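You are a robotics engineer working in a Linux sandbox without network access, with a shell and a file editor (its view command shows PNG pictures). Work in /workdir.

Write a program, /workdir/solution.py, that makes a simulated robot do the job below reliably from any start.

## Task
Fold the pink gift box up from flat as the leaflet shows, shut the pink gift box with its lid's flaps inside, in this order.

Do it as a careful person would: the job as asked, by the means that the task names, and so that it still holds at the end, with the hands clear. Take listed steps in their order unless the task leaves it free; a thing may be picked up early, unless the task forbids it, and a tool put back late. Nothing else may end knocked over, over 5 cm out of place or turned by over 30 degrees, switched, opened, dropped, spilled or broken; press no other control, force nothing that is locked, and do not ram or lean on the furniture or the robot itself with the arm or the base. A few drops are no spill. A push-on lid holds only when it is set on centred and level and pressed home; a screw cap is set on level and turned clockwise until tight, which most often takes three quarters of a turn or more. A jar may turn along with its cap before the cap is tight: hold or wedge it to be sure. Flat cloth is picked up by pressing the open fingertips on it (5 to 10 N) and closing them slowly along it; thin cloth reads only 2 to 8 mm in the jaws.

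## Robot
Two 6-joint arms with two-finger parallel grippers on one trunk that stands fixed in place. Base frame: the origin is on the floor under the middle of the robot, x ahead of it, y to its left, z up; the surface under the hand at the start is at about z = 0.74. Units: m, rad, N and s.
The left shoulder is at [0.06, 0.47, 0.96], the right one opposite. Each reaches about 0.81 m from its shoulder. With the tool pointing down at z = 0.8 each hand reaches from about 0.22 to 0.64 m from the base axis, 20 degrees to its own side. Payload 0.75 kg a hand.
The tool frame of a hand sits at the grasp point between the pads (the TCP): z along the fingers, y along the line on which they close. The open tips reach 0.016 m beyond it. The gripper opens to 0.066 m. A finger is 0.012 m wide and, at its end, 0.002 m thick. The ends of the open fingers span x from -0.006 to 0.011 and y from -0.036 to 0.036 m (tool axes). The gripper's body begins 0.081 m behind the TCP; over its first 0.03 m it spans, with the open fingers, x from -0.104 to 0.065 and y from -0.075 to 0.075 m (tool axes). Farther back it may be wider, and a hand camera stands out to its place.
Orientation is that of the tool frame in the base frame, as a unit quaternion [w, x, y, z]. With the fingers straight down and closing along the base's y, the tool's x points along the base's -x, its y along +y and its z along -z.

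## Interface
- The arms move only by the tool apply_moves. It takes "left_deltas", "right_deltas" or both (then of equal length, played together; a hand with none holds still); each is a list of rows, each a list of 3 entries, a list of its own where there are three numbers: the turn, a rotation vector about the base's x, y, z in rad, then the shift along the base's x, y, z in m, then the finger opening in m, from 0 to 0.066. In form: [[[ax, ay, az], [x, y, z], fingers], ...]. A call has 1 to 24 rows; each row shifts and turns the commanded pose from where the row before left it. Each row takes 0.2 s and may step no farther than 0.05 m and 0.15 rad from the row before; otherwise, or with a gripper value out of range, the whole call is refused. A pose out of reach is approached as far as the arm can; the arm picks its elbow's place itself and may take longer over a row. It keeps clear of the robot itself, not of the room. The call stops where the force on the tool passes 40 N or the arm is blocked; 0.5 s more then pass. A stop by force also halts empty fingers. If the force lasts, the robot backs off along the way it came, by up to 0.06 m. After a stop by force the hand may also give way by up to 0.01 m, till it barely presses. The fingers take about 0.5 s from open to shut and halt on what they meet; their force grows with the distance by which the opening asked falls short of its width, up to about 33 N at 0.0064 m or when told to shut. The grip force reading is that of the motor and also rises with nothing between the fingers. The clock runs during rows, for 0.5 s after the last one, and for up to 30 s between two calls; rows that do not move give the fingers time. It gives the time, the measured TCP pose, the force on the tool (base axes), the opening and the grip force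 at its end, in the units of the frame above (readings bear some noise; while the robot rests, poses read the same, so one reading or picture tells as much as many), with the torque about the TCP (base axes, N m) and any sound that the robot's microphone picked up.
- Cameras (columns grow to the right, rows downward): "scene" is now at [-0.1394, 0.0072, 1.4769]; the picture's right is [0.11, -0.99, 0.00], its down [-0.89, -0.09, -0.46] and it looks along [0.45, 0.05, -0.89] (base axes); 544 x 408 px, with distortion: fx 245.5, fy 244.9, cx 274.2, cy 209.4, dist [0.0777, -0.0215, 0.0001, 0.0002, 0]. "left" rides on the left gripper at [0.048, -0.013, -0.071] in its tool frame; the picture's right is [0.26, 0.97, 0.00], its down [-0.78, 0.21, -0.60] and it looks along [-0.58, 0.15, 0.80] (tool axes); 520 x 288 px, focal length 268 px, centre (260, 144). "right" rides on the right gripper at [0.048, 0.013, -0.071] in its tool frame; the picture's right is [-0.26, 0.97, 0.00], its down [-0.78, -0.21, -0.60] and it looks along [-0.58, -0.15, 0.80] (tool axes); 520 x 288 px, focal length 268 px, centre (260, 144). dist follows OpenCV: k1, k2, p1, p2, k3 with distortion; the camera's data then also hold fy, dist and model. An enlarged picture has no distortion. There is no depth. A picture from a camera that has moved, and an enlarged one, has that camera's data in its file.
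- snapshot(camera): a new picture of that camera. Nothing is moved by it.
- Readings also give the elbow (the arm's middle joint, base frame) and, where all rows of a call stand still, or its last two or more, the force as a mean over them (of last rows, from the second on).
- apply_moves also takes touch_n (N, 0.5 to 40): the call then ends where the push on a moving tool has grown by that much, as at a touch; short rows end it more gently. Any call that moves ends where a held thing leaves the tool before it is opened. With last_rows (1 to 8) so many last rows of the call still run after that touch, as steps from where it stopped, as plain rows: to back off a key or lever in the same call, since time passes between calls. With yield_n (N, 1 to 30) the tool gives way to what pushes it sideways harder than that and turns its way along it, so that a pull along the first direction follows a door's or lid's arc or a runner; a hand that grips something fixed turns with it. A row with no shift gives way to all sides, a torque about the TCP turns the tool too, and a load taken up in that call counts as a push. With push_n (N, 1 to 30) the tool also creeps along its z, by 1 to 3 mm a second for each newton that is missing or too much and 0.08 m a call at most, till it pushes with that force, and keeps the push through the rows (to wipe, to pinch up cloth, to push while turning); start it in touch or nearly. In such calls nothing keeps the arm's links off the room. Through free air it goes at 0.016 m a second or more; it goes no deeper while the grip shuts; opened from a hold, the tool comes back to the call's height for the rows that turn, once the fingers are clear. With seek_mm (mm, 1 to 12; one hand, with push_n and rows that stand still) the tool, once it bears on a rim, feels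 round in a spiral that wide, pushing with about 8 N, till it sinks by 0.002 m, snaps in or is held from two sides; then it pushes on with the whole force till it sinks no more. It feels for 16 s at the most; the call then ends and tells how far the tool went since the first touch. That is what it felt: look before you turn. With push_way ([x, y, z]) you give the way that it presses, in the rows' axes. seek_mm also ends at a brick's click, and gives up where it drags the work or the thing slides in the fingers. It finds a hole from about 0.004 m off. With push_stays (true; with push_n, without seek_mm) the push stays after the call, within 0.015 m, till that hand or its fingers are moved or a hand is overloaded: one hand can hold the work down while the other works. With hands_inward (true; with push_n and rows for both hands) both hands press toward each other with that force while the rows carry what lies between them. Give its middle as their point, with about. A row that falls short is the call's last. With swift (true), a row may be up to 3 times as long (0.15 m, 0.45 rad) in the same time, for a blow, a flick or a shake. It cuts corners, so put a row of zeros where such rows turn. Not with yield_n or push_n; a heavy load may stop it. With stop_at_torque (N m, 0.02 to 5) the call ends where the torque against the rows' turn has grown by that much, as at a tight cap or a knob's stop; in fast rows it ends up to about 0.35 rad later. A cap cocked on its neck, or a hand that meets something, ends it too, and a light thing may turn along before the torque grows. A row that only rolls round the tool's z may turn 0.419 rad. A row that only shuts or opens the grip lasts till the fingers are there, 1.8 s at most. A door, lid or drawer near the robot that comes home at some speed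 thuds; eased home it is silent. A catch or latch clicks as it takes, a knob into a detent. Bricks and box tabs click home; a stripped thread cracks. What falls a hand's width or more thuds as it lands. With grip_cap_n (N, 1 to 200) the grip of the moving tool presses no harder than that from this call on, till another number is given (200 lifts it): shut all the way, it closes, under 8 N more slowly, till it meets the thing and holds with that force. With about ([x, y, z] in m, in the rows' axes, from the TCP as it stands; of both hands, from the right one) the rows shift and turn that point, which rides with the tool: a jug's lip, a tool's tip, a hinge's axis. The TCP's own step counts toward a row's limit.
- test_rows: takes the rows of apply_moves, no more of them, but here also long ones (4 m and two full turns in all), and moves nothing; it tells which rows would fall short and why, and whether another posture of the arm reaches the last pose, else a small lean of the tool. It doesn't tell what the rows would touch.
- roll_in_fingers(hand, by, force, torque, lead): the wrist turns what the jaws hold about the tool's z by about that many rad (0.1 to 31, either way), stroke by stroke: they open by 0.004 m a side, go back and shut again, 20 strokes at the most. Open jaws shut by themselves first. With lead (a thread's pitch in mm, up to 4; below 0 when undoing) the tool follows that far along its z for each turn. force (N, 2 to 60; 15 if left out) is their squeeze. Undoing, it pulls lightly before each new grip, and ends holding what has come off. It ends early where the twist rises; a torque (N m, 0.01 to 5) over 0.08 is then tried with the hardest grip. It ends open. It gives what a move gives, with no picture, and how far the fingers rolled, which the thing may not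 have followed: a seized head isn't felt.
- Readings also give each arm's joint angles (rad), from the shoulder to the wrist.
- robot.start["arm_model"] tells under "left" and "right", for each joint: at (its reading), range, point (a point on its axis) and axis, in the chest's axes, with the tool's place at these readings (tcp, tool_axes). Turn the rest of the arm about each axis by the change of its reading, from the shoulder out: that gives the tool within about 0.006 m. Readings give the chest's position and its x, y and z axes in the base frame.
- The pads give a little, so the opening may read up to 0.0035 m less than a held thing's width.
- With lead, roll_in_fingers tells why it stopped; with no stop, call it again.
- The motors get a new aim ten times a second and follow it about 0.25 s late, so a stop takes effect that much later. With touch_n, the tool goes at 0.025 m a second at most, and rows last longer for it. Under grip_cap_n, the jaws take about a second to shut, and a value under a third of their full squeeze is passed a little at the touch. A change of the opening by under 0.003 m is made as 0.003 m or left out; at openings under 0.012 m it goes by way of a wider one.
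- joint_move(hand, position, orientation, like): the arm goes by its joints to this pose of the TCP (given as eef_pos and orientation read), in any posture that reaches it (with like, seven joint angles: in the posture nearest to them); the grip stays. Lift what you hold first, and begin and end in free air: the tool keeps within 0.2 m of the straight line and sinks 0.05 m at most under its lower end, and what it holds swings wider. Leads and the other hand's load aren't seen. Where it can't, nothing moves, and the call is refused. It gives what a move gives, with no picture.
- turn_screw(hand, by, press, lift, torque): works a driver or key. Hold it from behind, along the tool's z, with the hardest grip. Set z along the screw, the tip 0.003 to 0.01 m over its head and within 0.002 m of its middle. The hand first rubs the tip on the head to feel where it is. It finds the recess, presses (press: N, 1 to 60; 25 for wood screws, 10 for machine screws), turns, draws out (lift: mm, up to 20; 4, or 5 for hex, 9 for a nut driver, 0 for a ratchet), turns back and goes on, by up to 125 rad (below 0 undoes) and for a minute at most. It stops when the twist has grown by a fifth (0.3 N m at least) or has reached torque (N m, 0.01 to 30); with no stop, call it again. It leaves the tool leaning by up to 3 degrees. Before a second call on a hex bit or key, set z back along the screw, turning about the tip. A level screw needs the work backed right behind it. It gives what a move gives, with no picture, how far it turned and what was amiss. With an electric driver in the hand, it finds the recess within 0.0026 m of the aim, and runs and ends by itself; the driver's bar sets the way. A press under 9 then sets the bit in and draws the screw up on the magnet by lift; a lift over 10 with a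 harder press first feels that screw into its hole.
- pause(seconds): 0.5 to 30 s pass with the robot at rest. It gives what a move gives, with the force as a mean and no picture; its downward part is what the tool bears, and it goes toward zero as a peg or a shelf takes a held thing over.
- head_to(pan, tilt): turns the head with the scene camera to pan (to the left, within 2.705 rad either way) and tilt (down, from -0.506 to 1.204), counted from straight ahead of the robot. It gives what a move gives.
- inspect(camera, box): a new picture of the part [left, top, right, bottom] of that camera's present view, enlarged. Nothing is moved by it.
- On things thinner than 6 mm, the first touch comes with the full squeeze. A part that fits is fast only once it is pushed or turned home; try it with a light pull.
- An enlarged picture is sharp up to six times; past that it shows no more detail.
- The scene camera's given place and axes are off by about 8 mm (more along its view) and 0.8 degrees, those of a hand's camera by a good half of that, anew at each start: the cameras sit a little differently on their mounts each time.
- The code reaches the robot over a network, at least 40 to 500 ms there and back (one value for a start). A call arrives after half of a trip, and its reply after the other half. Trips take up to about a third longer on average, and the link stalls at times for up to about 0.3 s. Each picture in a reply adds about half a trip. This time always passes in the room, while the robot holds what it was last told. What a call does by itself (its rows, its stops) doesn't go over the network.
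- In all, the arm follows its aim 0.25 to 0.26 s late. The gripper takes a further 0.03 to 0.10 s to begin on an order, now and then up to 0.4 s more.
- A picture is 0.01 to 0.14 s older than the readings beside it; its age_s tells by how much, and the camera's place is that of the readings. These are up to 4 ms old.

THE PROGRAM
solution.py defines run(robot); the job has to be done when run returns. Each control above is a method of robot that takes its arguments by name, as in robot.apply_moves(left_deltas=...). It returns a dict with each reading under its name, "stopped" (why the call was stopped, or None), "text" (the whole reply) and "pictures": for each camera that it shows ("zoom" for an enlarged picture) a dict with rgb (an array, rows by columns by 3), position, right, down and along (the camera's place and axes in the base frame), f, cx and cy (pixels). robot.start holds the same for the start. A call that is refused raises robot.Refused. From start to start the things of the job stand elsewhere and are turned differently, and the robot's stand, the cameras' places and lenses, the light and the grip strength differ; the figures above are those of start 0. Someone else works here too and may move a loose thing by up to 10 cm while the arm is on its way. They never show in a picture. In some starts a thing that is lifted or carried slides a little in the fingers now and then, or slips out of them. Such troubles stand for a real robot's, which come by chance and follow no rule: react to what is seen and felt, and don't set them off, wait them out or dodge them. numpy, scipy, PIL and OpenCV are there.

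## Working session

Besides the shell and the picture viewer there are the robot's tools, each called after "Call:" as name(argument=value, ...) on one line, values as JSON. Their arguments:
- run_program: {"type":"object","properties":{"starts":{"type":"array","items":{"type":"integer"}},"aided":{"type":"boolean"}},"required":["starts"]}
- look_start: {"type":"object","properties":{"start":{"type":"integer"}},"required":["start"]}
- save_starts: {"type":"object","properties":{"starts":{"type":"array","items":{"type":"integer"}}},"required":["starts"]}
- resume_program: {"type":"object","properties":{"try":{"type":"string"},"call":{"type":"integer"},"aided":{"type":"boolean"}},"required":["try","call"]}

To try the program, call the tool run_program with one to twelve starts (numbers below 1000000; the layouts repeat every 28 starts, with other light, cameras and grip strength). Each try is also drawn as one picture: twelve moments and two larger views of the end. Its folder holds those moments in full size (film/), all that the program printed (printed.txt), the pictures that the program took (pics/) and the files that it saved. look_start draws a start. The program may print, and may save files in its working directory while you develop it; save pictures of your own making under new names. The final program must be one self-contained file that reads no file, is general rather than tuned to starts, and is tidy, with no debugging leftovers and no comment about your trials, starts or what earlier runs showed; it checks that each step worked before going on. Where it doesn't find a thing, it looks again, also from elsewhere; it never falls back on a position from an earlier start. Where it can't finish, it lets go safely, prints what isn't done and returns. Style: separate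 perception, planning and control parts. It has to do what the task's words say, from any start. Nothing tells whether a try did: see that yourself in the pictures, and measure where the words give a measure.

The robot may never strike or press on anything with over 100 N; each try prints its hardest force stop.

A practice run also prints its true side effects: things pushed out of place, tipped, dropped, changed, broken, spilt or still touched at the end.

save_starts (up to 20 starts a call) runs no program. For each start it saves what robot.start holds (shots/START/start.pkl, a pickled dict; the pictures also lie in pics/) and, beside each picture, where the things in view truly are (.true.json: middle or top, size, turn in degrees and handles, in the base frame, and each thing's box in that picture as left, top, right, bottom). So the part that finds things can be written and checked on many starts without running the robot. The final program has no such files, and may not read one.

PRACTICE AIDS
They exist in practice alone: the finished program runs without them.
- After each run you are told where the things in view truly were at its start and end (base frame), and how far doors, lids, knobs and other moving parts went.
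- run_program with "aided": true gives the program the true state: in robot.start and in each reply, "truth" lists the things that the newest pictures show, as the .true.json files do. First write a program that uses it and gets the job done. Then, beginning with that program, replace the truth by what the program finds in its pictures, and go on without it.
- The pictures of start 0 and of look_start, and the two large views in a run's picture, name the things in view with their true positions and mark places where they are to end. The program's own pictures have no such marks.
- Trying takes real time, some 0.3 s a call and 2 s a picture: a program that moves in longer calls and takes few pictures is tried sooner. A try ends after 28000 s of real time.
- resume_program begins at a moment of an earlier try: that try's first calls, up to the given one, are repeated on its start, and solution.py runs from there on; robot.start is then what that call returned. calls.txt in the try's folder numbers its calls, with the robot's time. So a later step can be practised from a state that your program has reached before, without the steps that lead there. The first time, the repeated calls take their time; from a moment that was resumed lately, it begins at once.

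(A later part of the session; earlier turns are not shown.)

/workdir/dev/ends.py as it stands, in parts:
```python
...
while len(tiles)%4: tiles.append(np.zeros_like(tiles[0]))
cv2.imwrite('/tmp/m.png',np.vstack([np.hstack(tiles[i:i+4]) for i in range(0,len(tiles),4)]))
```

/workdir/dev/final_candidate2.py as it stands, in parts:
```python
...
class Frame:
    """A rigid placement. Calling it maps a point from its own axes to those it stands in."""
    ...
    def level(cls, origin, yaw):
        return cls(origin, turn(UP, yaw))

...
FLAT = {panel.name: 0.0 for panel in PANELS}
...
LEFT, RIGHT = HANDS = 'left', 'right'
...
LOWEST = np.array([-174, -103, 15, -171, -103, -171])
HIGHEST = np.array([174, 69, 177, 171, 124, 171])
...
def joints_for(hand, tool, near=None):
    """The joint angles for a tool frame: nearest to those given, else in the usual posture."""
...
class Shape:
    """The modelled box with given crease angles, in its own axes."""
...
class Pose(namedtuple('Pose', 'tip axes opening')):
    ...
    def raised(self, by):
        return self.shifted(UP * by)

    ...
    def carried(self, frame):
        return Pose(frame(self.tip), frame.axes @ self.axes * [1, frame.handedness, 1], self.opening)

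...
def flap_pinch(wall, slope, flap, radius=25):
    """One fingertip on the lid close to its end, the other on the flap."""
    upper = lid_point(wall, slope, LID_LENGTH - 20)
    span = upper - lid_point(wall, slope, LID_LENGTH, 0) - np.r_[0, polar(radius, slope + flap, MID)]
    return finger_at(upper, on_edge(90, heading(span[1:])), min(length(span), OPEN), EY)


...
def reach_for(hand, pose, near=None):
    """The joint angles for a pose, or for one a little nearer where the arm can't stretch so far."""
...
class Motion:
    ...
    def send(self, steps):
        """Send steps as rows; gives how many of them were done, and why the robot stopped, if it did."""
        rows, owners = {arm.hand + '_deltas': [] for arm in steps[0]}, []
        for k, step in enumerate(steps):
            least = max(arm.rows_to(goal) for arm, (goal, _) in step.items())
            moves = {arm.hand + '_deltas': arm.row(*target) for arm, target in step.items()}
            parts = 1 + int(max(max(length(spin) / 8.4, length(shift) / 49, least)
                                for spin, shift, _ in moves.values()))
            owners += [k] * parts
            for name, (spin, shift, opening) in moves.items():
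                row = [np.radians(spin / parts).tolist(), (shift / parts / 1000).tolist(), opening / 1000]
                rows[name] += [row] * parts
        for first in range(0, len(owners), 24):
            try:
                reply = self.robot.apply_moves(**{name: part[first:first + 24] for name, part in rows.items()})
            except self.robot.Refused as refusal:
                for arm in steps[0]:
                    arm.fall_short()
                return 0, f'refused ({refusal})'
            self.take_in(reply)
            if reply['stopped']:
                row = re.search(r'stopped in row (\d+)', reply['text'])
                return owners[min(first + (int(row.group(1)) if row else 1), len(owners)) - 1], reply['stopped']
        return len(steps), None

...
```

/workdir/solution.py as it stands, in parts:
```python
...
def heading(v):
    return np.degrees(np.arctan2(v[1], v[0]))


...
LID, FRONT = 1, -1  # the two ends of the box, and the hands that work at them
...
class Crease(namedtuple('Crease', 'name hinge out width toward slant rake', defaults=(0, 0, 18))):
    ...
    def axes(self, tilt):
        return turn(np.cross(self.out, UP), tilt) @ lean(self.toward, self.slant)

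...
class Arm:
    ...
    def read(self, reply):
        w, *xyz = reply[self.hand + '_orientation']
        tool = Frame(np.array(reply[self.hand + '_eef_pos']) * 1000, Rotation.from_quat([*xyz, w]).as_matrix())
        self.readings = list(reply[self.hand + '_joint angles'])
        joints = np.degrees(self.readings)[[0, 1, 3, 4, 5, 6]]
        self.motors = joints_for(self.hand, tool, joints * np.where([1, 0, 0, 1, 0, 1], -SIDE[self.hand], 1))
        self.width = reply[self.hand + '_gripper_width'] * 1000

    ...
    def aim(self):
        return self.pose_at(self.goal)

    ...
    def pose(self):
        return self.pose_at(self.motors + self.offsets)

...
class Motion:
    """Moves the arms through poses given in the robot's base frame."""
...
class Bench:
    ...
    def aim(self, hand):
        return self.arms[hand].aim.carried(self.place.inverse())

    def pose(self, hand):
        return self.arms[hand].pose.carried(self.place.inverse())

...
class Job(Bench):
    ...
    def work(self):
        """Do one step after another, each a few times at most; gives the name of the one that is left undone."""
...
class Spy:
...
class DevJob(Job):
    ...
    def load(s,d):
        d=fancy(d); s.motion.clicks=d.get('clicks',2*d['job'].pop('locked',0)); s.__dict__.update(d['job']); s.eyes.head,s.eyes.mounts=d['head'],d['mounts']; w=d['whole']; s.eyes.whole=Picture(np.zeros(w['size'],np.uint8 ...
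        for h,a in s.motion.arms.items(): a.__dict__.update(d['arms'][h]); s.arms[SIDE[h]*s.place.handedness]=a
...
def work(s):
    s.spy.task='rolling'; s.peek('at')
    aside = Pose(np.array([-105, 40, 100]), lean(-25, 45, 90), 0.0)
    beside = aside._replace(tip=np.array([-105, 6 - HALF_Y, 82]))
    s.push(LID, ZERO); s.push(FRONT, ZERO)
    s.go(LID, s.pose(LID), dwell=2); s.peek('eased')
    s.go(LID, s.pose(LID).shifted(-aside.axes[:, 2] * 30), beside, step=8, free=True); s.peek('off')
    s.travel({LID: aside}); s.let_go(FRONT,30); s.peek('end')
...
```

Call:
resume_program(try="099_start115", call=372, aided=true)

```text
start 115: the program ran to its end; ended at 699 s after 9 calls; force stops 0; side effects: none; picture: runs/104_start115/film.png
truly, at the start (base frame, m): pink gift box middle [0.467, -0.048, 0.741], turned 0.0 degrees; pink gift box left front ear middle [0.355, -0.149, 0.741], turned to -0.0 degrees (shut 90.0, open 0.0); pink gift box wall top middle [0.468, -0.171, 0.741], turned to -0.0 degrees (shut 90.0, open 0.0); pink gift box front wall middle [0.468, -0.146, 0.741], turned to -0.0 degrees (shut 90.0, open 0.0); pink gift box inner wall middle [0.468, -0.196, 0.741], turned to 0.0 degrees (shut 90.0, open 0.0); pink gift box left lid wing middle [0.363, 0.145, 0.741], turned to 0.0 degrees (shut 90.0, open 0.0); pink gift box left side middle [0.354, -0.049, 0.741], turned to 0.0 degrees (shut 90.0, open 0.0); pink gift box left back ear middle [0.354, 0.049, 0.741], turned to 0.0 degrees (shut 90.0, open 0.0); pink gift box lid middle [0.466, 0.143, 0.741], turned to 0.0 degrees (shut 90.0, open 0.0); pink gift box back wall middle [0.467, 0.05, 0.741], turned to -0.0 degrees (shut 90.0, open 0.0); pink gift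 box lid flap middle [0.466, 0.232, 0.741], turned to 0.0 degrees (shut 90.0, open 0.0); pink gift box right front ear middle [0.581, -0.148, 0.741], turned to -0.0 degrees (shut 90.0, open 0.0); pink gift box right side middle [0.581, -0.047, 0.741], turned to 0.0 degrees (shut 90.0, open 0.0); pink gift box right lid wing middle [0.57, 0.147, 0.741], turned to 0.0 degrees (shut 90.0, open 0.0); pink gift box right back ear middle [0.58, 0.05, 0.741], turned to 0.0 degrees (shut 90.0, open 0.0); leaflet middle [0.737, 0.015, 0.873], turned -88.0 degrees
truly, at the end (base frame, m): pink gift box middle [0.422, -0.031, 0.742], turned 2.0 degrees; pink gift box wall top middle [0.424, -0.104, 0.785], turned to 80.0 degrees (shut 90.0, open 0.0); pink gift box inner wall middle [0.424, -0.1, 0.765], turned to 98.9 degrees (shut 90.0, open 0.0); pink gift box front wall middle [0.424, -0.107, 0.763], turned to 89.4 degrees (shut 90.0, open 0.0); pink gift box left side middle [0.33, -0.033, 0.763], turned to 88.6 degrees (shut 90.0, open 0.0); pink gift box left back ear middle [0.352, 0.044, 0.764], turned to 82.9 degrees (shut 90.0, open 0.0); pink gift box right side middle [0.513, -0.028, 0.763], turned to 91.0 degrees (shut 90.0, open 0.0); pink gift box back wall middle [0.419, 0.068, 0.742], turned to -0.1 degrees (shut 90.0, open 0.0); pink gift box right back ear middle [0.487, 0.048, 0.763], turned to 82.1 degrees (shut 90.0, open 0.0); pink gift box left lid wing middle [0.313, 0.161, 0.742], turned to 0.1 degrees (shut 90.0, open 0.0); pink gift box lid middle [0.417, 0.161, 0.741], turned to 0.0 degrees (shut 90.0, open 0.0); pink gift box lid flap middle [0.414, 0.249, 0.742], turned to 0.3 degrees (shut 90.0, open 0.0); pink gift box right lid wing middle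 [0.52, 0.166, 0.742], turned to 1.0 degrees (shut 90.0, open 0.0); leaflet middle [0.737, 0.015, 0.873], turned -88.0 degrees
truly, parts that move: pink gift box left front ear turns from 90 (shut) to 0 (open) degrees: -0 at the start, -0 to 153.4 on the way, 89.5 at the end; pink gift box wall top turns from 90 (shut) to 0 (open) degrees: -0 at the start, -0.3 to 98.1 on the way, 80 at the end; pink gift box front wall turns from 90 (shut) to 0 (open) degrees: -0 at the start, -1.5 to 91.5 on the way, 89.4 at the end; pink gift box inner wall turns from 90 (shut) to 0 (open) degrees: 0 at the start, 0 to 110.7 on the way, 98.9 at the end; pink gift box left lid wing turns from 90 (shut) to 0 (open) degrees: 0 at the start, -1.5 to 0.3 on the way, 0.1 at the end; pink gift box left side turns from 90 (shut) to 0 (open) degrees: 0 at the start, 0 to 133.5 on the way, 88.6 at the end; pink gift box left back ear turns from 90 (shut) to 0 (open) degrees: 0 at the start, 0 to 151.9 on the way, 82.9 at the end; pink gift box lid turns from 90 (shut) to 0 (open) degrees: 0 at the start, -0.1 to 10.9 on the way, 0 at the end
```

Call:
resume_program(try="092_start62", call=311, aided=true)

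```text
start 62: the program ran to its end; ended at 614 s after 9 calls; force stops 0; side effects: none; picture: runs/105_start62/film.png
truly, at the start (base frame, m): pink gift box middle [0.472, -0.111, 0.741], turned -1.0 degrees; pink gift box left lid wing middle [0.372, 0.085, 0.741], turned to 0.0 degrees (shut 90.0, open 0.0); pink gift box left back ear middle [0.36, -0.011, 0.741], turned to 0.0 degrees (shut 90.0, open 0.0); pink gift box lid middle [0.475, 0.08, 0.741], turned to 0.0 degrees (shut 90.0, open 0.0); pink gift box back wall middle [0.473, -0.013, 0.741], turned to -0.0 degrees (shut 90.0, open 0.0); pink gift box lid flap middle [0.477, 0.169, 0.741], turned to 0.0 degrees (shut 90.0, open 0.0); pink gift box left side middle [0.358, -0.109, 0.741], turned to 0.0 degrees (shut 90.0, open 0.0); pink gift box left front ear middle [0.357, -0.209, 0.741], turned to -0.0 degrees (shut 90.0, open 0.0); pink gift box wall top middle [0.469, -0.234, 0.741], turned to -0.0 degrees (shut 90.0, open 0.0); pink gift box inner wall middle [0.469, -0.258, 0.741], turned to 0.0 degrees (shut 90.0, open 0.0); pink gift box front wall middle [0.47, -0.209, 0.741], turned to -0.0 degrees (shut 90.0, open 0.0); pink gift box right lid wing middle [0.578, 0.081, 0.741], turned to 0.0 degrees (shut 90.0, open 0.0); pink gift box right back ear middle [0.586, -0.015, 0.741], turned to 0.0 degrees (shut 90.0, open 0.0); pink gift box right front ear middle [0.583, -0.213, 0.741], turned to -0.0 degrees (shut 90.0, open 0.0); pink gift box right side middle [0.585, -0.113, 0.741], turned to 0.0 degrees (shut 90.0, open 0.0); leaflet middle [0.727, 0.0, 0.873], turned -90.0 degrees
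truly, at the end (base frame, m): pink gift box middle [0.422, -0.036, 0.742], turned 3.0 degrees; pink gift box wall top middle [0.426, -0.11, 0.785], turned to 81.4 degrees (shut 90.0, open 0.0); pink gift box inner wall middle [0.426, -0.106, 0.764], turned to 97.5 degrees (shut 90.0, open 0.0); pink gift box front wall middle [0.426, -0.113, 0.763], turned to 89.4 degrees (shut 90.0, open 0.0); pink gift box left side middle [0.331, -0.041, 0.763], turned to 88.7 degrees (shut 90.0, open 0.0); pink gift box left back ear middle [0.351, 0.037, 0.764], turned to 80.6 degrees (shut 90.0, open 0.0); pink gift box right side middle [0.514, -0.032, 0.763], turned to 90.9 degrees (shut 90.0, open 0.0); pink gift box back wall middle [0.418, 0.062, 0.742], turned to -0.1 degrees (shut 90.0, open 0.0); pink gift box right back ear middle [0.486, 0.044, 0.763], turned to 80.8 degrees (shut 90.0, open 0.0); pink gift box left lid wing middle [0.31, 0.153, 0.742], turned to 0.1 degrees (shut 90.0, open 0.0); pink gift box lid middle [0.413, 0.155, 0.741], turned to 0.1 degrees (shut 90.0, open 0.0); pink gift box lid flap middle [0.409, 0.243, 0.742], turned to 0.5 degrees (shut 90.0, open 0.0); pink gift box right lid wing middle [0.516, 0.163, 0.742], turned to 1.1 degrees (shut 90.0, open 0.0); leaflet middle [0.727, 0.0, 0.873], turned -90.0 degrees
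truly, parts that move: pink gift box left lid wing turns from 90 (shut) to 0 (open) degrees: 0 at the start, -1.4 to 0.5 on the way, 0.1 at the end; pink gift box left back ear turns from 90 (shut) to 0 (open) degrees: 0 at the start, 0 to 147.1 on the way, 80.6 at the end; pink gift box lid turns from 90 (shut) to 0 (open) degrees: 0 at the start, -0.1 to 11 on the way, 0.1 at the end; pink gift box back wall turns from 90 (shut) to 0 (open) degrees: -0 at the start, -1.9 to 5.1 on the way, -0.1 at the end; pink gift box lid flap turns from 90 (shut) to 0 (open) degrees: 0 at the start, 0 to 0.6 on the way, 0.5 at the end; pink gift box left side turns from 90 (shut) to 0 (open) degrees: 0 at the start, 0 to 133.7 on the way, 88.7 at the end; pink gift box left front ear turns from 90 (shut) to 0 (open) degrees: -0 at the start, -0.3 to 148.5 on the way, 89.5 at the end; pink gift box wall top turns from 90 (shut) to 0 (open) degrees: -0 at the start, -0.3 to 98 on the way, 81.4 at the end
```

Call:
resume_program(try="091_start28", call=298, aided=true)

```text
start 28: the program ran to its end; ended at 595 s after 9 calls; force stops 0; side effects: none; picture: runs/106_start28/film.png
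truly, at the start (base frame, m): pink gift box middle [0.471, 0.002, 0.741], turned -1.0 degrees; pink gift box left front ear middle [0.356, -0.096, 0.741], turned to -0.0 degrees (shut 90.0, open 0.0); pink gift box inner wall middle [0.468, -0.146, 0.741], turned to 0.0 degrees (shut 90.0, open 0.0); pink gift box wall top middle [0.468, -0.122, 0.741], turned to -0.0 degrees (shut 90.0, open 0.0); pink gift box front wall middle [0.469, -0.097, 0.741], turned to -0.0 degrees (shut 90.0, open 0.0); pink gift box left back ear middle [0.36, 0.102, 0.741], turned to 0.0 degrees (shut 90.0, open 0.0); pink gift box left lid wing middle [0.372, 0.198, 0.741], turned to 0.0 degrees (shut 90.0, open 0.0); pink gift box left side middle [0.358, 0.004, 0.741], turned to 0.0 degrees (shut 90.0, open 0.0); pink gift box lid middle [0.475, 0.193, 0.741], turned to 0.0 degrees (shut 90.0, open 0.0); pink gift box back wall middle [0.473, 0.1, 0.741], turned to -0.0 degrees (shut 90.0, open 0.0); pink gift box right front ear middle [0.582, -0.101, 0.741], turned to -0.0 degrees (shut 90.0, open 0.0); pink gift box lid flap middle [0.477, 0.281, 0.741], turned to 0.0 degrees (shut 90.0, open 0.0); pink gift box right side middle [0.584, -0.001, 0.741], turned to 0.0 degrees (shut 90.0, open 0.0); pink gift box right lid wing middle [0.579, 0.193, 0.741], turned to 0.0 degrees (shut 90.0, open 0.0); pink gift box right back ear middle [0.586, 0.097, 0.741], turned to 0.0 degrees (shut 90.0, open 0.0); leaflet middle [0.743, -0.09, 0.873], turned -89.0 degrees
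truly, at the end (base frame, m): pink gift box middle [0.427, -0.034, 0.742], turned 4.0 degrees; pink gift box wall top middle [0.433, -0.108, 0.785], turned to 80.4 degrees (shut 90.0, open 0.0); pink gift box inner wall middle [0.432, -0.104, 0.765], turned to 98.5 degrees (shut 90.0, open 0.0); pink gift box front wall middle [0.433, -0.111, 0.763], turned to 89.4 degrees (shut 90.0, open 0.0); pink gift box left side middle [0.336, -0.041, 0.763], turned to 88.6 degrees (shut 90.0, open 0.0); pink gift box left back ear middle [0.354, 0.037, 0.764], turned to 81.6 degrees (shut 90.0, open 0.0); pink gift box right side middle [0.518, -0.028, 0.763], turned to 91.5 degrees (shut 90.0, open 0.0); pink gift box back wall middle [0.42, 0.064, 0.742], turned to -0.3 degrees (shut 90.0, open 0.0); pink gift box right back ear middle [0.488, 0.048, 0.762], turned to 80.3 degrees (shut 90.0, open 0.0); pink gift box left lid wing middle [0.31, 0.152, 0.742], turned to 0.1 degrees (shut 90.0, open 0.0); pink gift box lid middle [0.413, 0.157, 0.741], turned to 0.2 degrees (shut 90.0, open 0.0); pink gift box lid flap middle [0.407, 0.245, 0.742], turned to 0.4 degrees (shut 90.0, open 0.0); pink gift box right lid wing middle [0.516, 0.167, 0.742], turned to 1.1 degrees (shut 90.0, open 0.0); leaflet middle [0.743, -0.09, 0.873], turned -89.0 degrees
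truly, parts that move: pink gift box left front ear turns from 90 (shut) to 0 (open) degrees: -0 at the start, -0.2 to 153.1 on the way, 89.5 at the end; pink gift box inner wall turns from 90 (shut) to 0 (open) degrees: 0 at the start, 0 to 110.2 on the way, 98.5 at the end; pink gift box wall top turns from 90 (shut) to 0 (open) degrees: -0 at the start, -0.3 to 98.8 on the way, 80.4 at the end; pink gift box front wall turns from 90 (shut) to 0 (open) degrees: -0 at the start, -1.6 to 91.2 on the way, 89.4 at the end; pink gift box left back ear turns from 90 (shut) to 0 (open) degrees: 0 at the start, 0 to 148.9 on the way, 81.6 at the end; pink gift box left lid wing turns from 90 (shut) to 0 (open) degrees: 0 at the start, -1.5 to 0.3 on the way, 0.1 at the end; pink gift box left side turns from 90 (shut) to 0 (open) degrees: 0 at the start, 0 to 134.1 on the way, 88.6 at the end; pink gift box lid turns from 90 (shut) to 0 (open) degrees: 0 at the start, -0.2 to 11.8 on the way, 0.2 at the end
```

```bash
cd /workdir; for r in 103 104 105 106; do dev/o $r; done
```

```text
#### runs/103_start112
317   . at off 6.3 z 1.71 tilt 0 430 -35 4 L[-81 -72 48]e[-4 -1 -2]w0 F[ 14 -73 17]e[-1 0 1]w9
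319   . eased off 6.3 z 1.67 tilt 0 430 -34 4 L[-81 -72 49]e[0 0 1]w0 F[ 14 -73 18]e[-0 1 2]w9
321   . off off 6.3 z 1.67 tilt 1 430 -33 4 L[-106 -71  83]e[-1 -1 1]w0 F[ 14 -71 19]e[-1 2 3]w9
325   . end off 7.6 z 1.75 tilt 0 431 -33 4 L[-105  40 105]e[-0 0 5]w0 F[ 14 -72 70]e[-0 1 -0]w30
325 UNDONE None
325 end t=603
#### runs/104_start115
373   . at off 6.3 z 1.78 tilt 0 421 -34 1 L[-75 -69 48]e[ 2 2 -2]w0 F[ 16 -74 22]e[4 2 7]w9
375   . eased off 6.3 z 1.78 tilt 0 423 -34 2 L[-73 -69 49]e[1 0 1]w0 F[ 18 -73 24]e[6 3 8]w9
377   . off off 6.3 z 1.78 tilt 1 422 -31 2 L[-104 -71  82]e[ 1 -1 0]w0 F[ 18 -70 28]e[ 6 6 13]w9
381   . end off 7.5 z 1.87 tilt 0 422 -31 2 L[-104  41 101]e[1 1 1]w0 F[ 18 -70 81]e[ 6 5 10]w30
381 UNDONE None
381 end t=699
#### runs/105_start62
312   . at off 6.3 z 1.64 tilt 0 421 -39 3 L[-80 -73 48]e[-3 -2 -2]w0 F[ 10 -75 11]e[-3 -1 -4]w9
314   . eased off 6.4 z 1.60 tilt 0 421 -39 3 L[-80 -73 49]e[ 0 -0 1]w0 F[ 11 -74 12]e[-2 -1 -3]w9
316   . off off 6.4 z 1.60 tilt 1 422 -37 3 L[-109 -74  80]e[-4 -3 -2]w0 F[ 12 -72 17]e[-1 1 2]w9
320   . end off 7.6 z 1.70 tilt 0 422 -36 3 L[-103  41 104]e[2 1 4]w0 F[ 11 -73 69]e[-2 0 -2]w30
320 UNDONE None
320 end t=613
#### runs/106_start28
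299   . at off 6.3 z 1.76 tilt 0 426 -35 4 L[-83 -73 49]e[-6 -3 -1]w0 F[ 13 -73 17]e[-0 2 1]w8
301   . eased off 6.3 z 1.73 tilt 0 427 -35 5 L[-82 -74 50]e[ 1 -1 2]w0 F[ 14 -73 19]e[1 2 3]w8
303   . off off 6.3 z 1.74 tilt 0 427 -34 4 L[-111 -73  81]e[-6 -3 -1]w0 F[ 14 -72 19]e[1 3 4]w8
307   . end off 7.5 z 1.82 tilt 0 427 -34 4 L[-102  41 103]e[3 1 3]w0 F[ 12 -74 71]e[-1 1 0]w31
307 UNDONE None
307 end t=594
```

```bash
cd /workdir; cat > dev/roll.py <<'E'
"""roll RUN START CHECK: replay the roll step, print hand poses in box axes"""
import sys,pickle,os,numpy as np,cv2
run,start=map(int,sys.argv[1:3]); d=f'/workdir/runs/{run:03d}_start{start}'
n0=[int(l.split()[0]) for l in open(d+'/out.txt') if '== rolling' in l][0]
L=pickle.load(open(d+'/log.pkl','rb')); byn={e['n']:e for e in L}; src=open(d+'/solution.py').read(); os.chdir('/tmp'); exec(src)
clicks={int(l.split()[0]):l.count('click') for l in open(d+'/out.txt') if 'heard' in l}
class R:
    Refused=KeyError; n=n0
    def __getattr__(s,name):
        def call(**k):
            s.n+=1; e=byn[s.n]; assert e['name']==name,(s.n,name,e['name']); r=dict(e['r']); r['text']=(r.get('stopped') or '')+' click'*clicks.get(s.n,0)
            if 'pic' in e: p=dict(e['pic']); p['rgb']=cv2.imdecode(p['rgb'],1)[...,::-1]; r['pictures']={'zoom' if name=='inspect' else k['camera']:p}
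            return r
        return call
rb=R(); rb.__dict__['start']=[x['r'] for x in L if x['n']<=n0 and 'left_eef_pos' in x['r']][-1]
spy=Spy(rb,n0); job=DevJob(spy); job.spy=spy; spy.job=job; job.load(byn[n0]['check'])
orig=Motion.take_in
def take_in(s,reply):
    orig(s,reply)
    if job.folds['inner wall']==103:
        F,Lh=job.pose(FRONT),job.pose(LID)
        print(rb.n,'F',F.tip.round(),'aim',job.aim(FRONT).tip.round(),'w%.0f/%.0f'%(job.arms[FRONT].width,job.arms[FRONT].opening),'tilt %.0f'%heading(F.axes[1:,1]*np.sign(F.axes[1,1])),'L',Lh.tip.round(),'aim',job.aim(LID).tip.round(),(reply['stopped'] or '')[:17])
Motion.take_in=take_in
def stop(*a,**k): os._exit(0)
DevJob.let_go0=DevJob.let_go
DevJob.let_go=lambda s,h,opening=36,back=30: stop() if back==0 else s.let_go0(h,opening,back)
DevJob.retreat=stop
job.work()
E
for s in 115 121 116; do echo $s; python3 -u dev/roll.py 99 $s; done; echo 101; python3 -u dev/roll.py 96 101; grep -c "does not close" runs/09[2-9]*/printed.txt | grep -v ":0"
```

```text
115
287 F [ 10. -60.  22.] aim [ 12. -62.  26.] w48/48 tilt 22 L [92. 33. 32.] aim [91. 33. 31.] 
288 F [ 10. -61.  16.] aim [ 12. -62.  18.] w36/37 tilt 16 L [92. 33. 32.] aim [91. 33. 31.] 
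289 F [ 10. -64.  12.] aim [ 12. -68.  12.] w27/20 tilt 9 L [92. 33. 32.] aim [91. 33. 31.] stopped in row 4 
290 F [ 13. -64.  14.] aim [ 12. -68.  12.] w22/20 tilt 4 L [94. 35. 32.] aim [91. 33. 31.] 
291 F [ 11. -67.  14.] aim [ 12. -73.  12.] w21/0 tilt 4 L [92. 33. 32.] aim [91. 33. 31.] 
292 F [ 11. -68.  16.] aim [ 12. -73.  15.] w20/0 tilt 16 L [92. 33. 32.] aim [91. 33. 31.] 
293 F [ 15. -67.  21.] aim [ 12. -73.  16.] w20/0 tilt -5 L [94. 35. 32.] aim [91. 33. 31.] 
294 F [ 14. -68.  22.] aim [ 12. -73.  16.] w17/0 tilt 16 L [93. 36. 32.] aim [91. 33. 31.] 
295 F [ 17. -67.  25.] aim [ 12. -73.  16.] w17/0 tilt -5 L [95. 37. 32.] aim [91. 33. 31.] 
296 F [ 17. -67.  28.] aim [ 12. -73.  16.] w15/0 tilt 17 L [95. 38. 32.] aim [91. 33. 31.] 
297 F [ 18. -66.  26.] aim [ 12. -73.  16.] w17/0 tilt -5 L [96. 38. 32.] aim [91. 33. 31.] 
298 F [ 17. -67.  27.] aim [ 12. -73.  15.] w15/0 tilt 1 L [96. 38. 32.] aim [91. 33. 31.] 
While rolling the front wall in: the front wall does not close.
121
284 F [ 16. -64.  25.] aim [ 12. -62.  26.] w48/48 tilt 22 L [92. 32. 24.] aim [90. 33. 19.] 
285 F [ 15. -62.  19.] aim [ 12. -62.  18.] w35/37 tilt 17 L [92. 32. 24.] aim [90. 33. 19.] 
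286 F [ 15. -67.  15.] aim [ 12. -68.  12.] w21/20 tilt 5 L [92. 32. 24.] aim [90. 33. 19.] 
287 F [ 13. -69.  15.] aim [ 12. -73.  13.] w21/0 tilt 5 L [90. 30. 24.] aim [90. 33. 19.] 
288 F [ 12. -70.  16.] aim [ 12. -73.  15.] w20/0 tilt 16 L [90. 29. 24.] aim [90. 33. 19.] 
289 F [ 12. -70.  18.] aim [ 12. -73.  16.] w21/0 tilt -5 L [90. 29. 24.] aim [90. 33. 19.] 
290 F [ 12. -72.  21.] aim [ 12. -73.  16.] w15/0 tilt 16 L [90. 29. 24.] aim [90. 33. 19.] 
291 F [ 14. -71.  19.] aim [ 12. -73.  16.] w17/0 tilt -5 L [91. 30. 24.] aim [90. 33. 19.] 
292 F [ 13. -73.  19.] aim [ 12. -73.  15.] w14/0 tilt 16 L [91. 30. 24.] aim [90. 33. 19.] 
293 F [ 14. -75.  17.] aim [ 12. -73.  16.] w9/0 tilt -5 L [91. 30. 24.] aim [90. 33. 19.] 
294 F [ 14. -75.  16.] aim [ 12. -73.  16.] w8/0 tilt 0 L [91. 30. 24.] aim [90. 33. 19.] 
295 F [ 13. -75.  14.] aim [ 12. -73.  16.] w9/8 tilt 1 L [91. 30. 24.] aim [90. 33. 19.] 
116
286 F [ 12. -63.  23.] aim [ 12. -62.  26.] w48/48 tilt 22 L [90. 34. 32.] aim [89. 34. 31.] 
287 F [ 12. -61.  18.] aim [ 12. -62.  18.] w37/37 tilt 16 L [90. 33. 32.] aim [89. 34. 31.] 
288 F [ 12. -64.  15.] aim [ 12. -68.  12.] w27/20 tilt 8 L [90. 33. 32.] aim [89. 34. 31.] stopped in row 4 
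289 F [ 14. -66.  15.] aim [ 12. -68.  12.] w22/20 tilt 6 L [92. 34. 32.] aim [89. 34. 31.] 
290 F [ 13. -68.  16.] aim [ 12. -73.  12.] w20/0 tilt 6 L [91. 33. 32.] aim [89. 34. 31.] 
291 F [ 12. -72.  17.] aim [ 12. -73.  16.] w17/0 tilt 17 L [89. 32. 32.] aim [89. 34. 31.] 
292 F [ 16. -71.  21.] aim [ 12. -73.  15.] w17/0 tilt -4 L [92. 34. 32.] aim [89. 34. 31.] 
293 F [ 15. -71.  22.] aim [ 12. -73.  16.] w13/0 tilt 17 L [91. 34. 32.] aim [89. 34. 31.] 
294 F [ 16. -72.  20.] aim [ 12. -73.  15.] w8/0 tilt -4 L [93. 36. 31.] aim [89. 34. 31.] 
295 F [ 16. -72.  20.] aim [ 12. -73.  15.] w8/0 tilt 1 L [93. 36. 32.] aim [89. 34. 31.] 
296 F [ 16. -72.  20.] aim [ 12. -73.  15.] w9/8 tilt 1 L [93. 36. 31.] aim [89. 34. 31.] 
101
287 F [ 12. -61.  22.] aim [ 12. -62.  26.] w48/48 tilt 22 L [90. 31. 24.] aim [91. 33. 19.] 
288 F [ 12. -61.  17.] aim [ 12. -62.  18.] w38/37 tilt 17 L [90. 32. 24.] aim [91. 33. 19.] stopped in row 4 
289 F [ 14. -60.  21.] aim [ 12. -62.  18.] w36/37 tilt 16 L [92. 31. 26.] aim [91. 33. 19.] 
290 F [ 17. -63.  22.] aim [ 12. -68.  12.] w21/20 tilt 6 L [95. 35. 27.] aim [91. 33. 19.] 
291 F [ 14. -66.  22.] aim [ 12. -73.  13.] w20/0 tilt 5 L [93. 32. 27.] aim [91. 33. 19.] 
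292 F [ 14. -68.  24.] aim [ 12. -73.  16.] w18/0 tilt 17 L [93. 32. 28.] aim [91. 33. 19.] 
293 F [ 18. -67.  27.] aim [ 12. -73.  16.] w18/0 tilt -4 L [95. 34. 28.] aim [91. 33. 19.] 
294 F [ 16. -69.  29.] aim [ 12. -73.  16.] w16/0 tilt 17 L [94. 34. 29.] aim [91. 33. 19.] 
295 F [ 19. -67.  30.] aim [ 12. -73.  15.] w17/0 tilt -4 L [96. 36. 28.] aim [91. 33. 19.] 
296 F [ 18. -68.  31.] aim [ 12. -73.  16.] w14/0 tilt 17 L [95. 35. 29.] aim [91. 33. 19.] 
297 F [ 20. -66.  32.] aim [ 12. -73.  15.] w16/0 tilt -4 L [97. 37. 29.] aim [91. 33. 19.] 
298 F [ 18. -67.  33.] aim [ 12. -73.  16.] w14/0 tilt 1 L [96. 36. 29.] aim [91. 33. 19.] 
While rolling the front wall in: the front wall does not close.
runs/096_start101/printed.txt:1
runs/097_start101/printed.txt:1
runs/098_start115/printed.txt:1
runs/098_start121/printed.txt:1
runs/099_start115/printed.txt:1
```

```bash
cd /workdir; cat > dev/sheet2.py <<'E'
import sys,glob,cv2,numpy as np,os
run,start,a,b=map(int,sys.argv[1:5]); kind=sys.argv[5] if len(sys.argv)>5 else 'zoom'; tiles=[]
for f in sorted(glob.glob(f'/workdir/runs/{run:03d}_start{start}/pics/*_{kind}.png')):
    n=int(os.path.basename(f)[:3])
    if not a<=n<=b: continue
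    im=cv2.imread(f); h,w=im.shape[:2]; s=min(320/w,242/h)
    im=cv2.resize(im,None,fx=s,fy=s,interpolation=cv2.INTER_AREA); t=np.zeros((243,321,3),np.uint8); t[:im.shape[0],:im.shape[1]]=im
    cv2.putText(t,str(n),(5,20),0,0.6,(0,255,255),2); tiles.append(t)
while len(tiles)%5: tiles.append(np.zeros_like(tiles[0]))
cv2.imwrite('/tmp/m.png',np.vstack([np.hstack(tiles[i:i+5]) for i in range(0,len(tiles),5)]))
E
python3 dev/sheet2.py 98 121 610 720; tail -75 runs/098_start121/calls.txt | sed 's/apply_moves/m/; s/inspect/i/; s/ s / /' | tr '\n' ';'
```

```text
580 1191.8 m;581 1193.1 m;582 1194.6 m;583 1196.5 m;584 1196.7 i;585 1199.0 m;586 1200.6 m;587 1202.5 m;588 1204.4 m;589 1204.5 i;590 1206.4 m;591 1206.6 i;592 1208.2 m;593 1209.3 m;594 1211.0 m;595 1213.1 m;596 1213.2 i;597 1217.9 m;598 1221.0 m;599 1221.1 i;600 1223.4 m;601 1224.5 m;602 1225.8 m;603 1230.1 m;604 1230.3 i;605 1232.5 m;606 1235.8 m;607 1238.1 m;608 1241.2 m;609 1242.1 m;610 1243.8 m;611 1245.1 m;612 1249.4 m;613 1252.5 m;614 1252.7 i;615 1253.0 snapshot;616 1275.1 m;617 1275.2 i;618 1276.8 m;619 1277.8 m;620 1280.1 m;621 1282.0 m;622 1282.2 i;623 1284.1 m;624 1284.3 i;625 1286.2 m;626 1286.4 i;627 1288.5 m;628 1288.7 i;629 1290.8 m;630 1291.0 i;631 1292.9 m;632 1293.0 i;633 1295.0 m;634 1295.1 i;635 1297.1 m;636 1298.0 m;637 1298.1 i;638 1301.1 m;639 1303.2 m;640 1304.8 m;641 1306.5 m;642 1308.0 m;643 1309.5 m;644 1311.0 m;645 1312.4 m;646 1313.9 m;647 1316.0 m;648 1317.3 m;649 1318.2 joint_move;650 1319.1 joint_move;651 1323.0 m;652 1323.2 i;653 1323.6 snapshot;654 1323.9 snapshot;
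```

View /tmp/m.png

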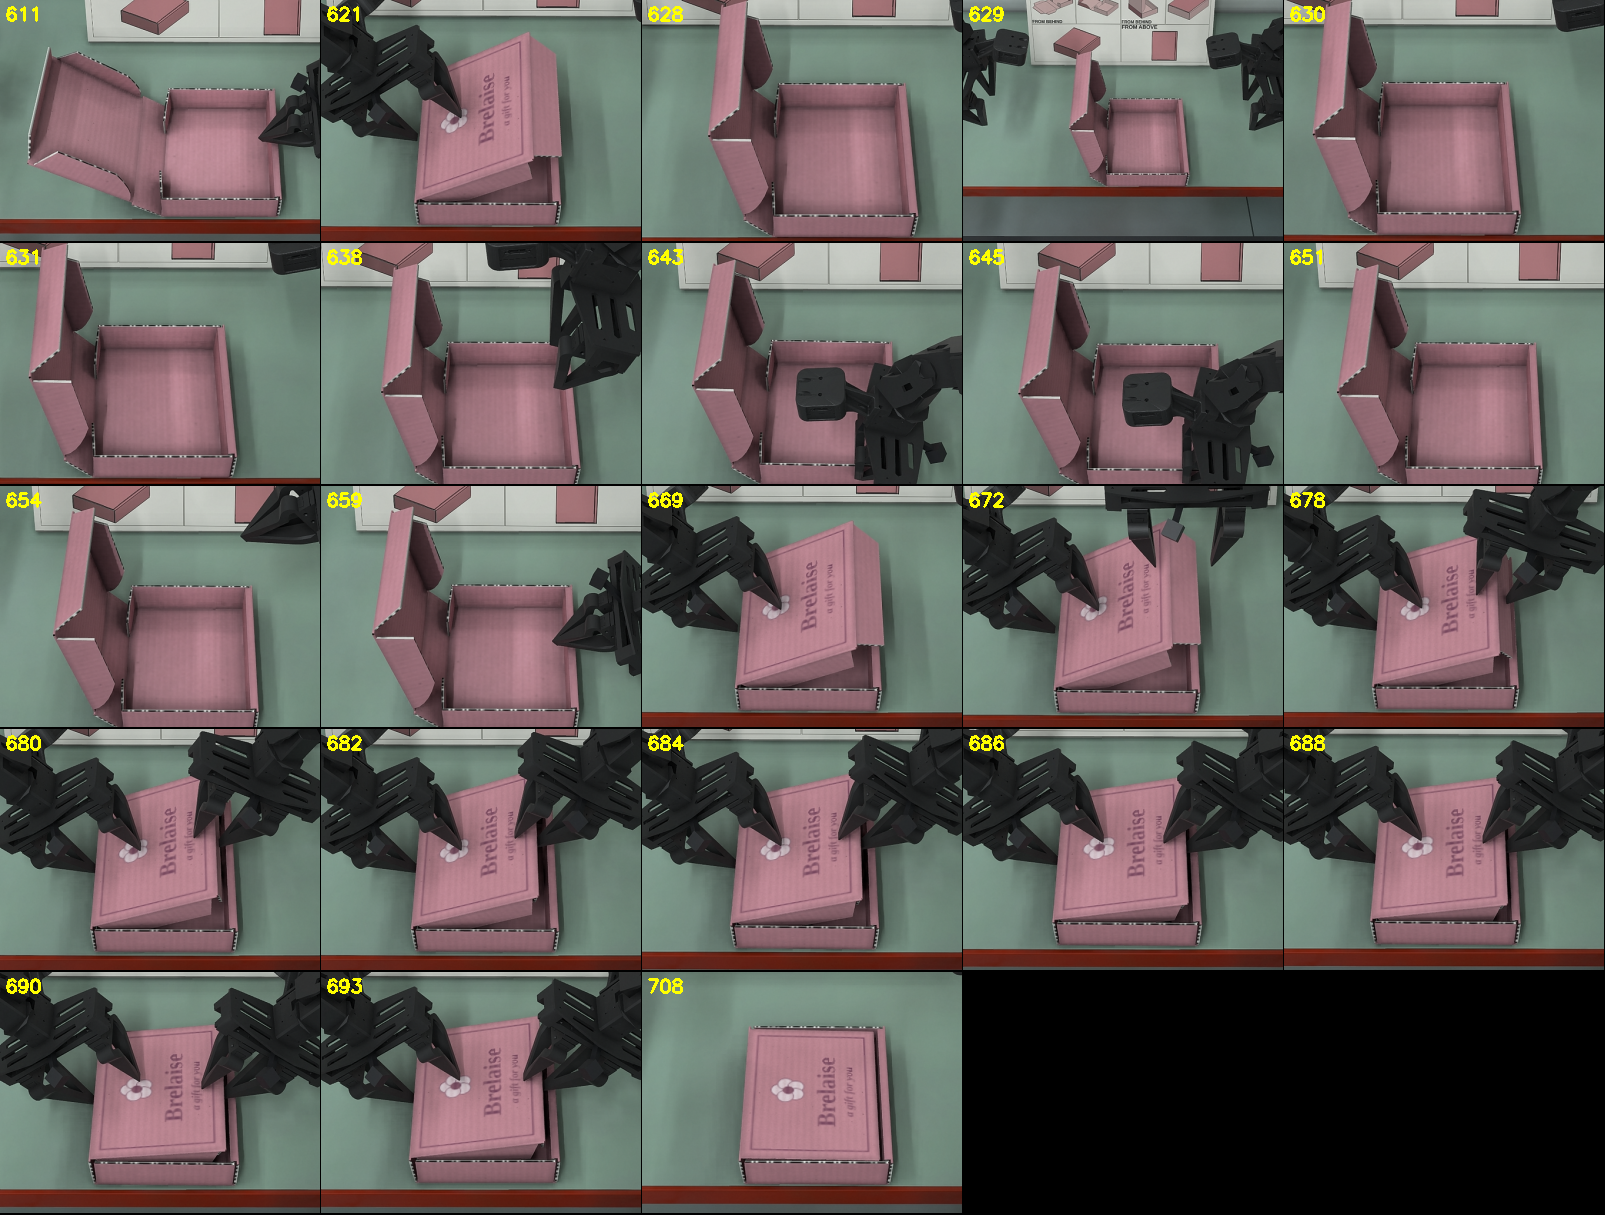

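```bash
cd /workdir; grep -h -A1 "== shutting" runs/09[2-9]*/out.txt | grep seen | cut -c1-120 | head -30; cat > /tmp/r.py <<'E'
import glob
exec(''.join(open(f).read() for f in sorted(glob.glob('/workdir/src/*.py'))))
np.set_printoptions(precision=0,suppress=True,linewidth=200)
print(LOWEST,HIGHEST)
for x,y in ((410,20),(425,20),(440,20),(425,45),(425,-5)):
  place=Frame.level((x,y,740),0)
  for slope in (141,146,150,155,160,168):
    out=[]
    for flap in (50,58,66,75):
        folds={**FLAT,**{k:90 for k in FLAT},'back wall':90,'lid':slope-90,'flap':flap}
        ceiling=Shape(folds).points[:,2].max()+28
        p=flap_pinch(90,slope,flap-22,38); q=p.raised(53); q=q.raised(max(ceiling-q.tip[2],0))
        j=joints_for(RIGHT,q.carried(place).tool)
        try: reach_for(RIGHT,q.carried(place)); ok='ok'
        except Mishap: ok='NO'
        out.append(f'{ok} z{q.tip[2]:.0f} {j[[1,2,4]]}')
    print(x,y,slope,*out,sep=' | ')
E
python3 /tmp/r.py
```

```text
513  seen 420 23 0.6   lid=59 IW=86 NBE=90(saw 83) WT=93 BW=90 FBE=90(saw 84)
536  seen 417 14 -0.6   lid=58 IW=88 WT=91 BW=91 NBE=90(saw 83) FBE=90(saw 83)
519  seen 418 18 -0.3   IW=87 WT=92 lid=59 NBE=90(saw 83) BW=91 FBE=90(saw 83)
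551  seen 417 27 1.6   flap=59 IW=86(saw 90) WT=93(saw 89) lid=64 NBE=90(saw 84) BW=91 FBE=90(saw 83)
527  seen 419 22 0.9   IW=89(saw 103) WT=90(saw 75) lid=60 NBE=90(saw 82) BW=91 FBE=90(saw 83)
532  seen 417 18 0.6   IW=88 lid=60 NBE=90(saw 83) WT=91 BW=91 FBE=90(saw 82)
548  seen 417 12 -1.3   IW=86(saw 90) lid=61 WT=94(saw 89) NBE=90(saw 83) BW=91 FBE=90(saw 84)
544  seen 409 16 -0.3   IW=87 lid=58 WT=92 BW=91 FBE=90(saw 84) NBE=90(saw 83)
570  seen 418 20 -0.3   IW=87 lid=59(saw 79) WT=92 BW=91(saw 74) NBE=90(saw 83) FBE=90(saw 83)
531  seen 416 18 0.0   IW=87 lid=61 WT=92 NBE=90(saw 84) BW=91 FBE=90(saw 82) FS=89(saw 95)
660  seen 420 -19 0.9   IW=88 WT=91 lid=57 NBE=90(saw 84) BW=91 FBE=90(saw 84)
559  seen 427 -26 -1.6   lid=59 IW=88 WT=91 NBE=90(saw 84) BW=91 FBE=90(saw 82)
600  seen 409 17 0.3   IW=86(saw 90) lid=62 WT=93 BW=91 FBE=90(saw 84) NBE=90(saw 83)
543  seen 418 22 0.6   lid=60 IW=87 NBE=90(saw 83) WT=92(saw 98) NFE=90(saw 84) BW=91 FFE=90(saw 83) FBE=90(saw 83)
517  seen 414 -21 -1.3   lid=62 NBE=90(saw 84) BW=91 FBE=90(saw 83) IW=87 WT=92
591  seen 417 20 0.3   flap=60 IW=87(saw 103) WT=92(saw 76) lid=61 NBE=90(saw 83) BW=91 FBE=90(saw 84)
566  seen 413 14 -0.3   IW=88 lid=58 WT=92 NBE=90(saw 83) BW=91 FBE=90(saw 83) FS=89(saw 96)
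[-174 -103   15 -171 -103 -171] [174  69 177 171 124 171]
410 | 20 | 141 | NO z186 [ 64.  11. 122.] | NO z184 [ 63.  11. 118.] | NO z184 [ 62.  11. 114.] | ok z184 [ 62.  11. 110.]
410 | 20 | 146 | NO z184 [ 63.  11. 118.] | NO z184 [ 62.  11. 115.] | ok z184 [ 58.  19. 107.] | ok z184 [47. 39. 93.]
410 | 20 | 150 | NO z184 [ 62.  11. 116.] | ok z184 [ 58.  19. 108.] | ok z184 [48. 37. 95.] | ok z184 [42. 49. 85.]
410 | 20 | 155 | ok z184 [ 54.  26. 105.] | ok z184 [47. 40. 94.] | ok z184 [42. 49. 86.] | ok z184 [37. 58. 77.]
410 | 20 | 160 | ok z184 [46. 42. 94.] | ok z184 [41. 51. 86.] | ok z184 [37. 58. 78.] | ok z184 [33. 65. 71.]
410 | 20 | 168 | ok z184 [38. 57. 81.] | ok z184 [34. 63. 74.] | ok z184 [31. 69. 68.] | ok z184 [29. 75. 61.]
425 | 20 | 141 | NO z186 [ 64.  11. 121.] | NO z184 [ 63.  11. 118.] | NO z184 [ 63.  11. 114.] | ok z184 [ 62.  11. 110.]
425 | 20 | 146 | NO z184 [ 63.  11. 118.] | NO z184 [ 62.  11. 114.] | ok z184 [ 62.  11. 111.] | ok z184 [52. 30. 97.]
425 | 20 | 150 | NO z184 [ 63.  11. 115.] | ok z184 [ 62.  11. 112.] | ok z184 [ 53.  28. 100.] | ok z184 [45. 43. 88.]
425 | 20 | 155 | ok z184 [ 62.  11. 112.] | ok z184 [51. 32. 98.] | ok z184 [45. 44. 89.] | ok z184 [40. 53. 80.]
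425 | 20 | 160 | ok z184 [50. 34. 97.] | ok z184 [44. 45. 88.] | ok z184 [40. 53. 80.] | ok z184 [36. 61. 73.]
425 | 20 | 168 | ok z184 [40. 52. 83.] | ok z184 [37. 59. 76.] | ok z184 [34. 65. 70.] | ok z184 [31. 71. 63.]
440 | 20 | 141 | NO z186 [ 64.  11. 121.] | NO z184 [ 64.  11. 117.] | NO z184 [ 63.  11. 114.] | NO z184 [ 62.  11. 110.]
440 | 20 | 146 | NO z184 [ 63.  11. 117.] | NO z184 [ 63.  11. 114.] | NO z184 [ 62.  11. 111.] | ok z184 [ 62.  11. 106.]
440 | 20 | 150 | NO z184 [ 63.  11. 115.] | NO z184 [ 62.  11. 111.] | ok z184 [ 62.  11. 108.] | ok z184 [49. 35. 92.]
440 | 20 | 155 | NO z184 [ 62.  11. 112.] | ok z184 [ 59.  16. 106.] | ok z184 [49. 36. 92.] | ok z184 [43. 48. 82.]
440 | 20 | 160 | ok z184 [ 56.  23. 103.] | ok z184 [48. 38. 91.] | ok z184 [43. 48. 83.] | ok z184 [39. 56. 75.]
440 | 20 | 168 | ok z184 [44. 46. 86.] | ok z184 [40. 54. 79.] | ok z184 [36. 60. 72.] | ok z184 [34. 67. 65.]
425 | 45 | 141 | NO z186 [ 64.  11. 121.] | NO z184 [ 64.  11. 117.] | NO z184 [ 63.  11. 114.] | NO z184 [ 62.  11. 110.]
425 | 45 | 146 | NO z184 [ 64.  11. 118.] | NO z184 [ 63.  11. 114.] | NO z184 [ 62.  11. 110.] | ok z184 [ 62.  11. 106.]
425 | 45 | 150 | NO z184 [ 63.  11. 115.] | NO z184 [ 62.  11. 111.] | NO z184 [ 62.  11. 108.] | ok z184 [54. 26. 96.]
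425 | 45 | 155 | NO z184 [ 62.  11. 112.] | ok z184 [ 62.  11. 108.] | ok z184 [53. 27. 96.] | ok z184 [46. 43. 84.]
425 | 45 | 160 | ok z184 [ 62.  11. 108.] | ok z184 [52. 30. 95.] | ok z184 [45. 43. 85.] | ok z184 [41. 53. 76.]
425 | 45 | 168 | ok z184 [46. 41. 88.] | ok z184 [42. 50. 80.] | ok z184 [38. 57. 73.] | ok z184 [35. 64. 65.]
425 | -5 | 141 | NO z186 [ 64.  11. 121.] | NO z184 [ 63.  11. 118.] | ok z184 [ 62.  11. 114.] | ok z184 [ 52.  30. 101.]
425 | -5 | 146 | NO z184 [ 63.  11. 118.] | ok z184 [ 62.  11. 115.] | ok z184 [ 51.  33. 100.] | ok z184 [44. 45. 90.]
425 | -5 | 150 | ok z184 [ 62.  11. 116.] | ok z184 [ 51.  33. 101.] | ok z184 [44. 44. 92.] | ok z184 [40. 53. 84.]
425 | -5 | 155 | ok z184 [ 49.  36. 100.] | ok z184 [43. 46. 92.] | ok z184 [39. 54. 84.] | ok z184 [35. 61. 76.]
425 | -5 | 160 | ok z184 [43. 48. 91.] | ok z184 [38. 55. 84.] | ok z184 [35. 62. 77.] | ok z184 [32. 68. 70.]
425 | -5 | 168 | ok z184 [36. 60. 80.] | ok z184 [33. 66. 73.] | ok z184 [30. 71. 68.] | ok z184 [28. 77. 62.]
```

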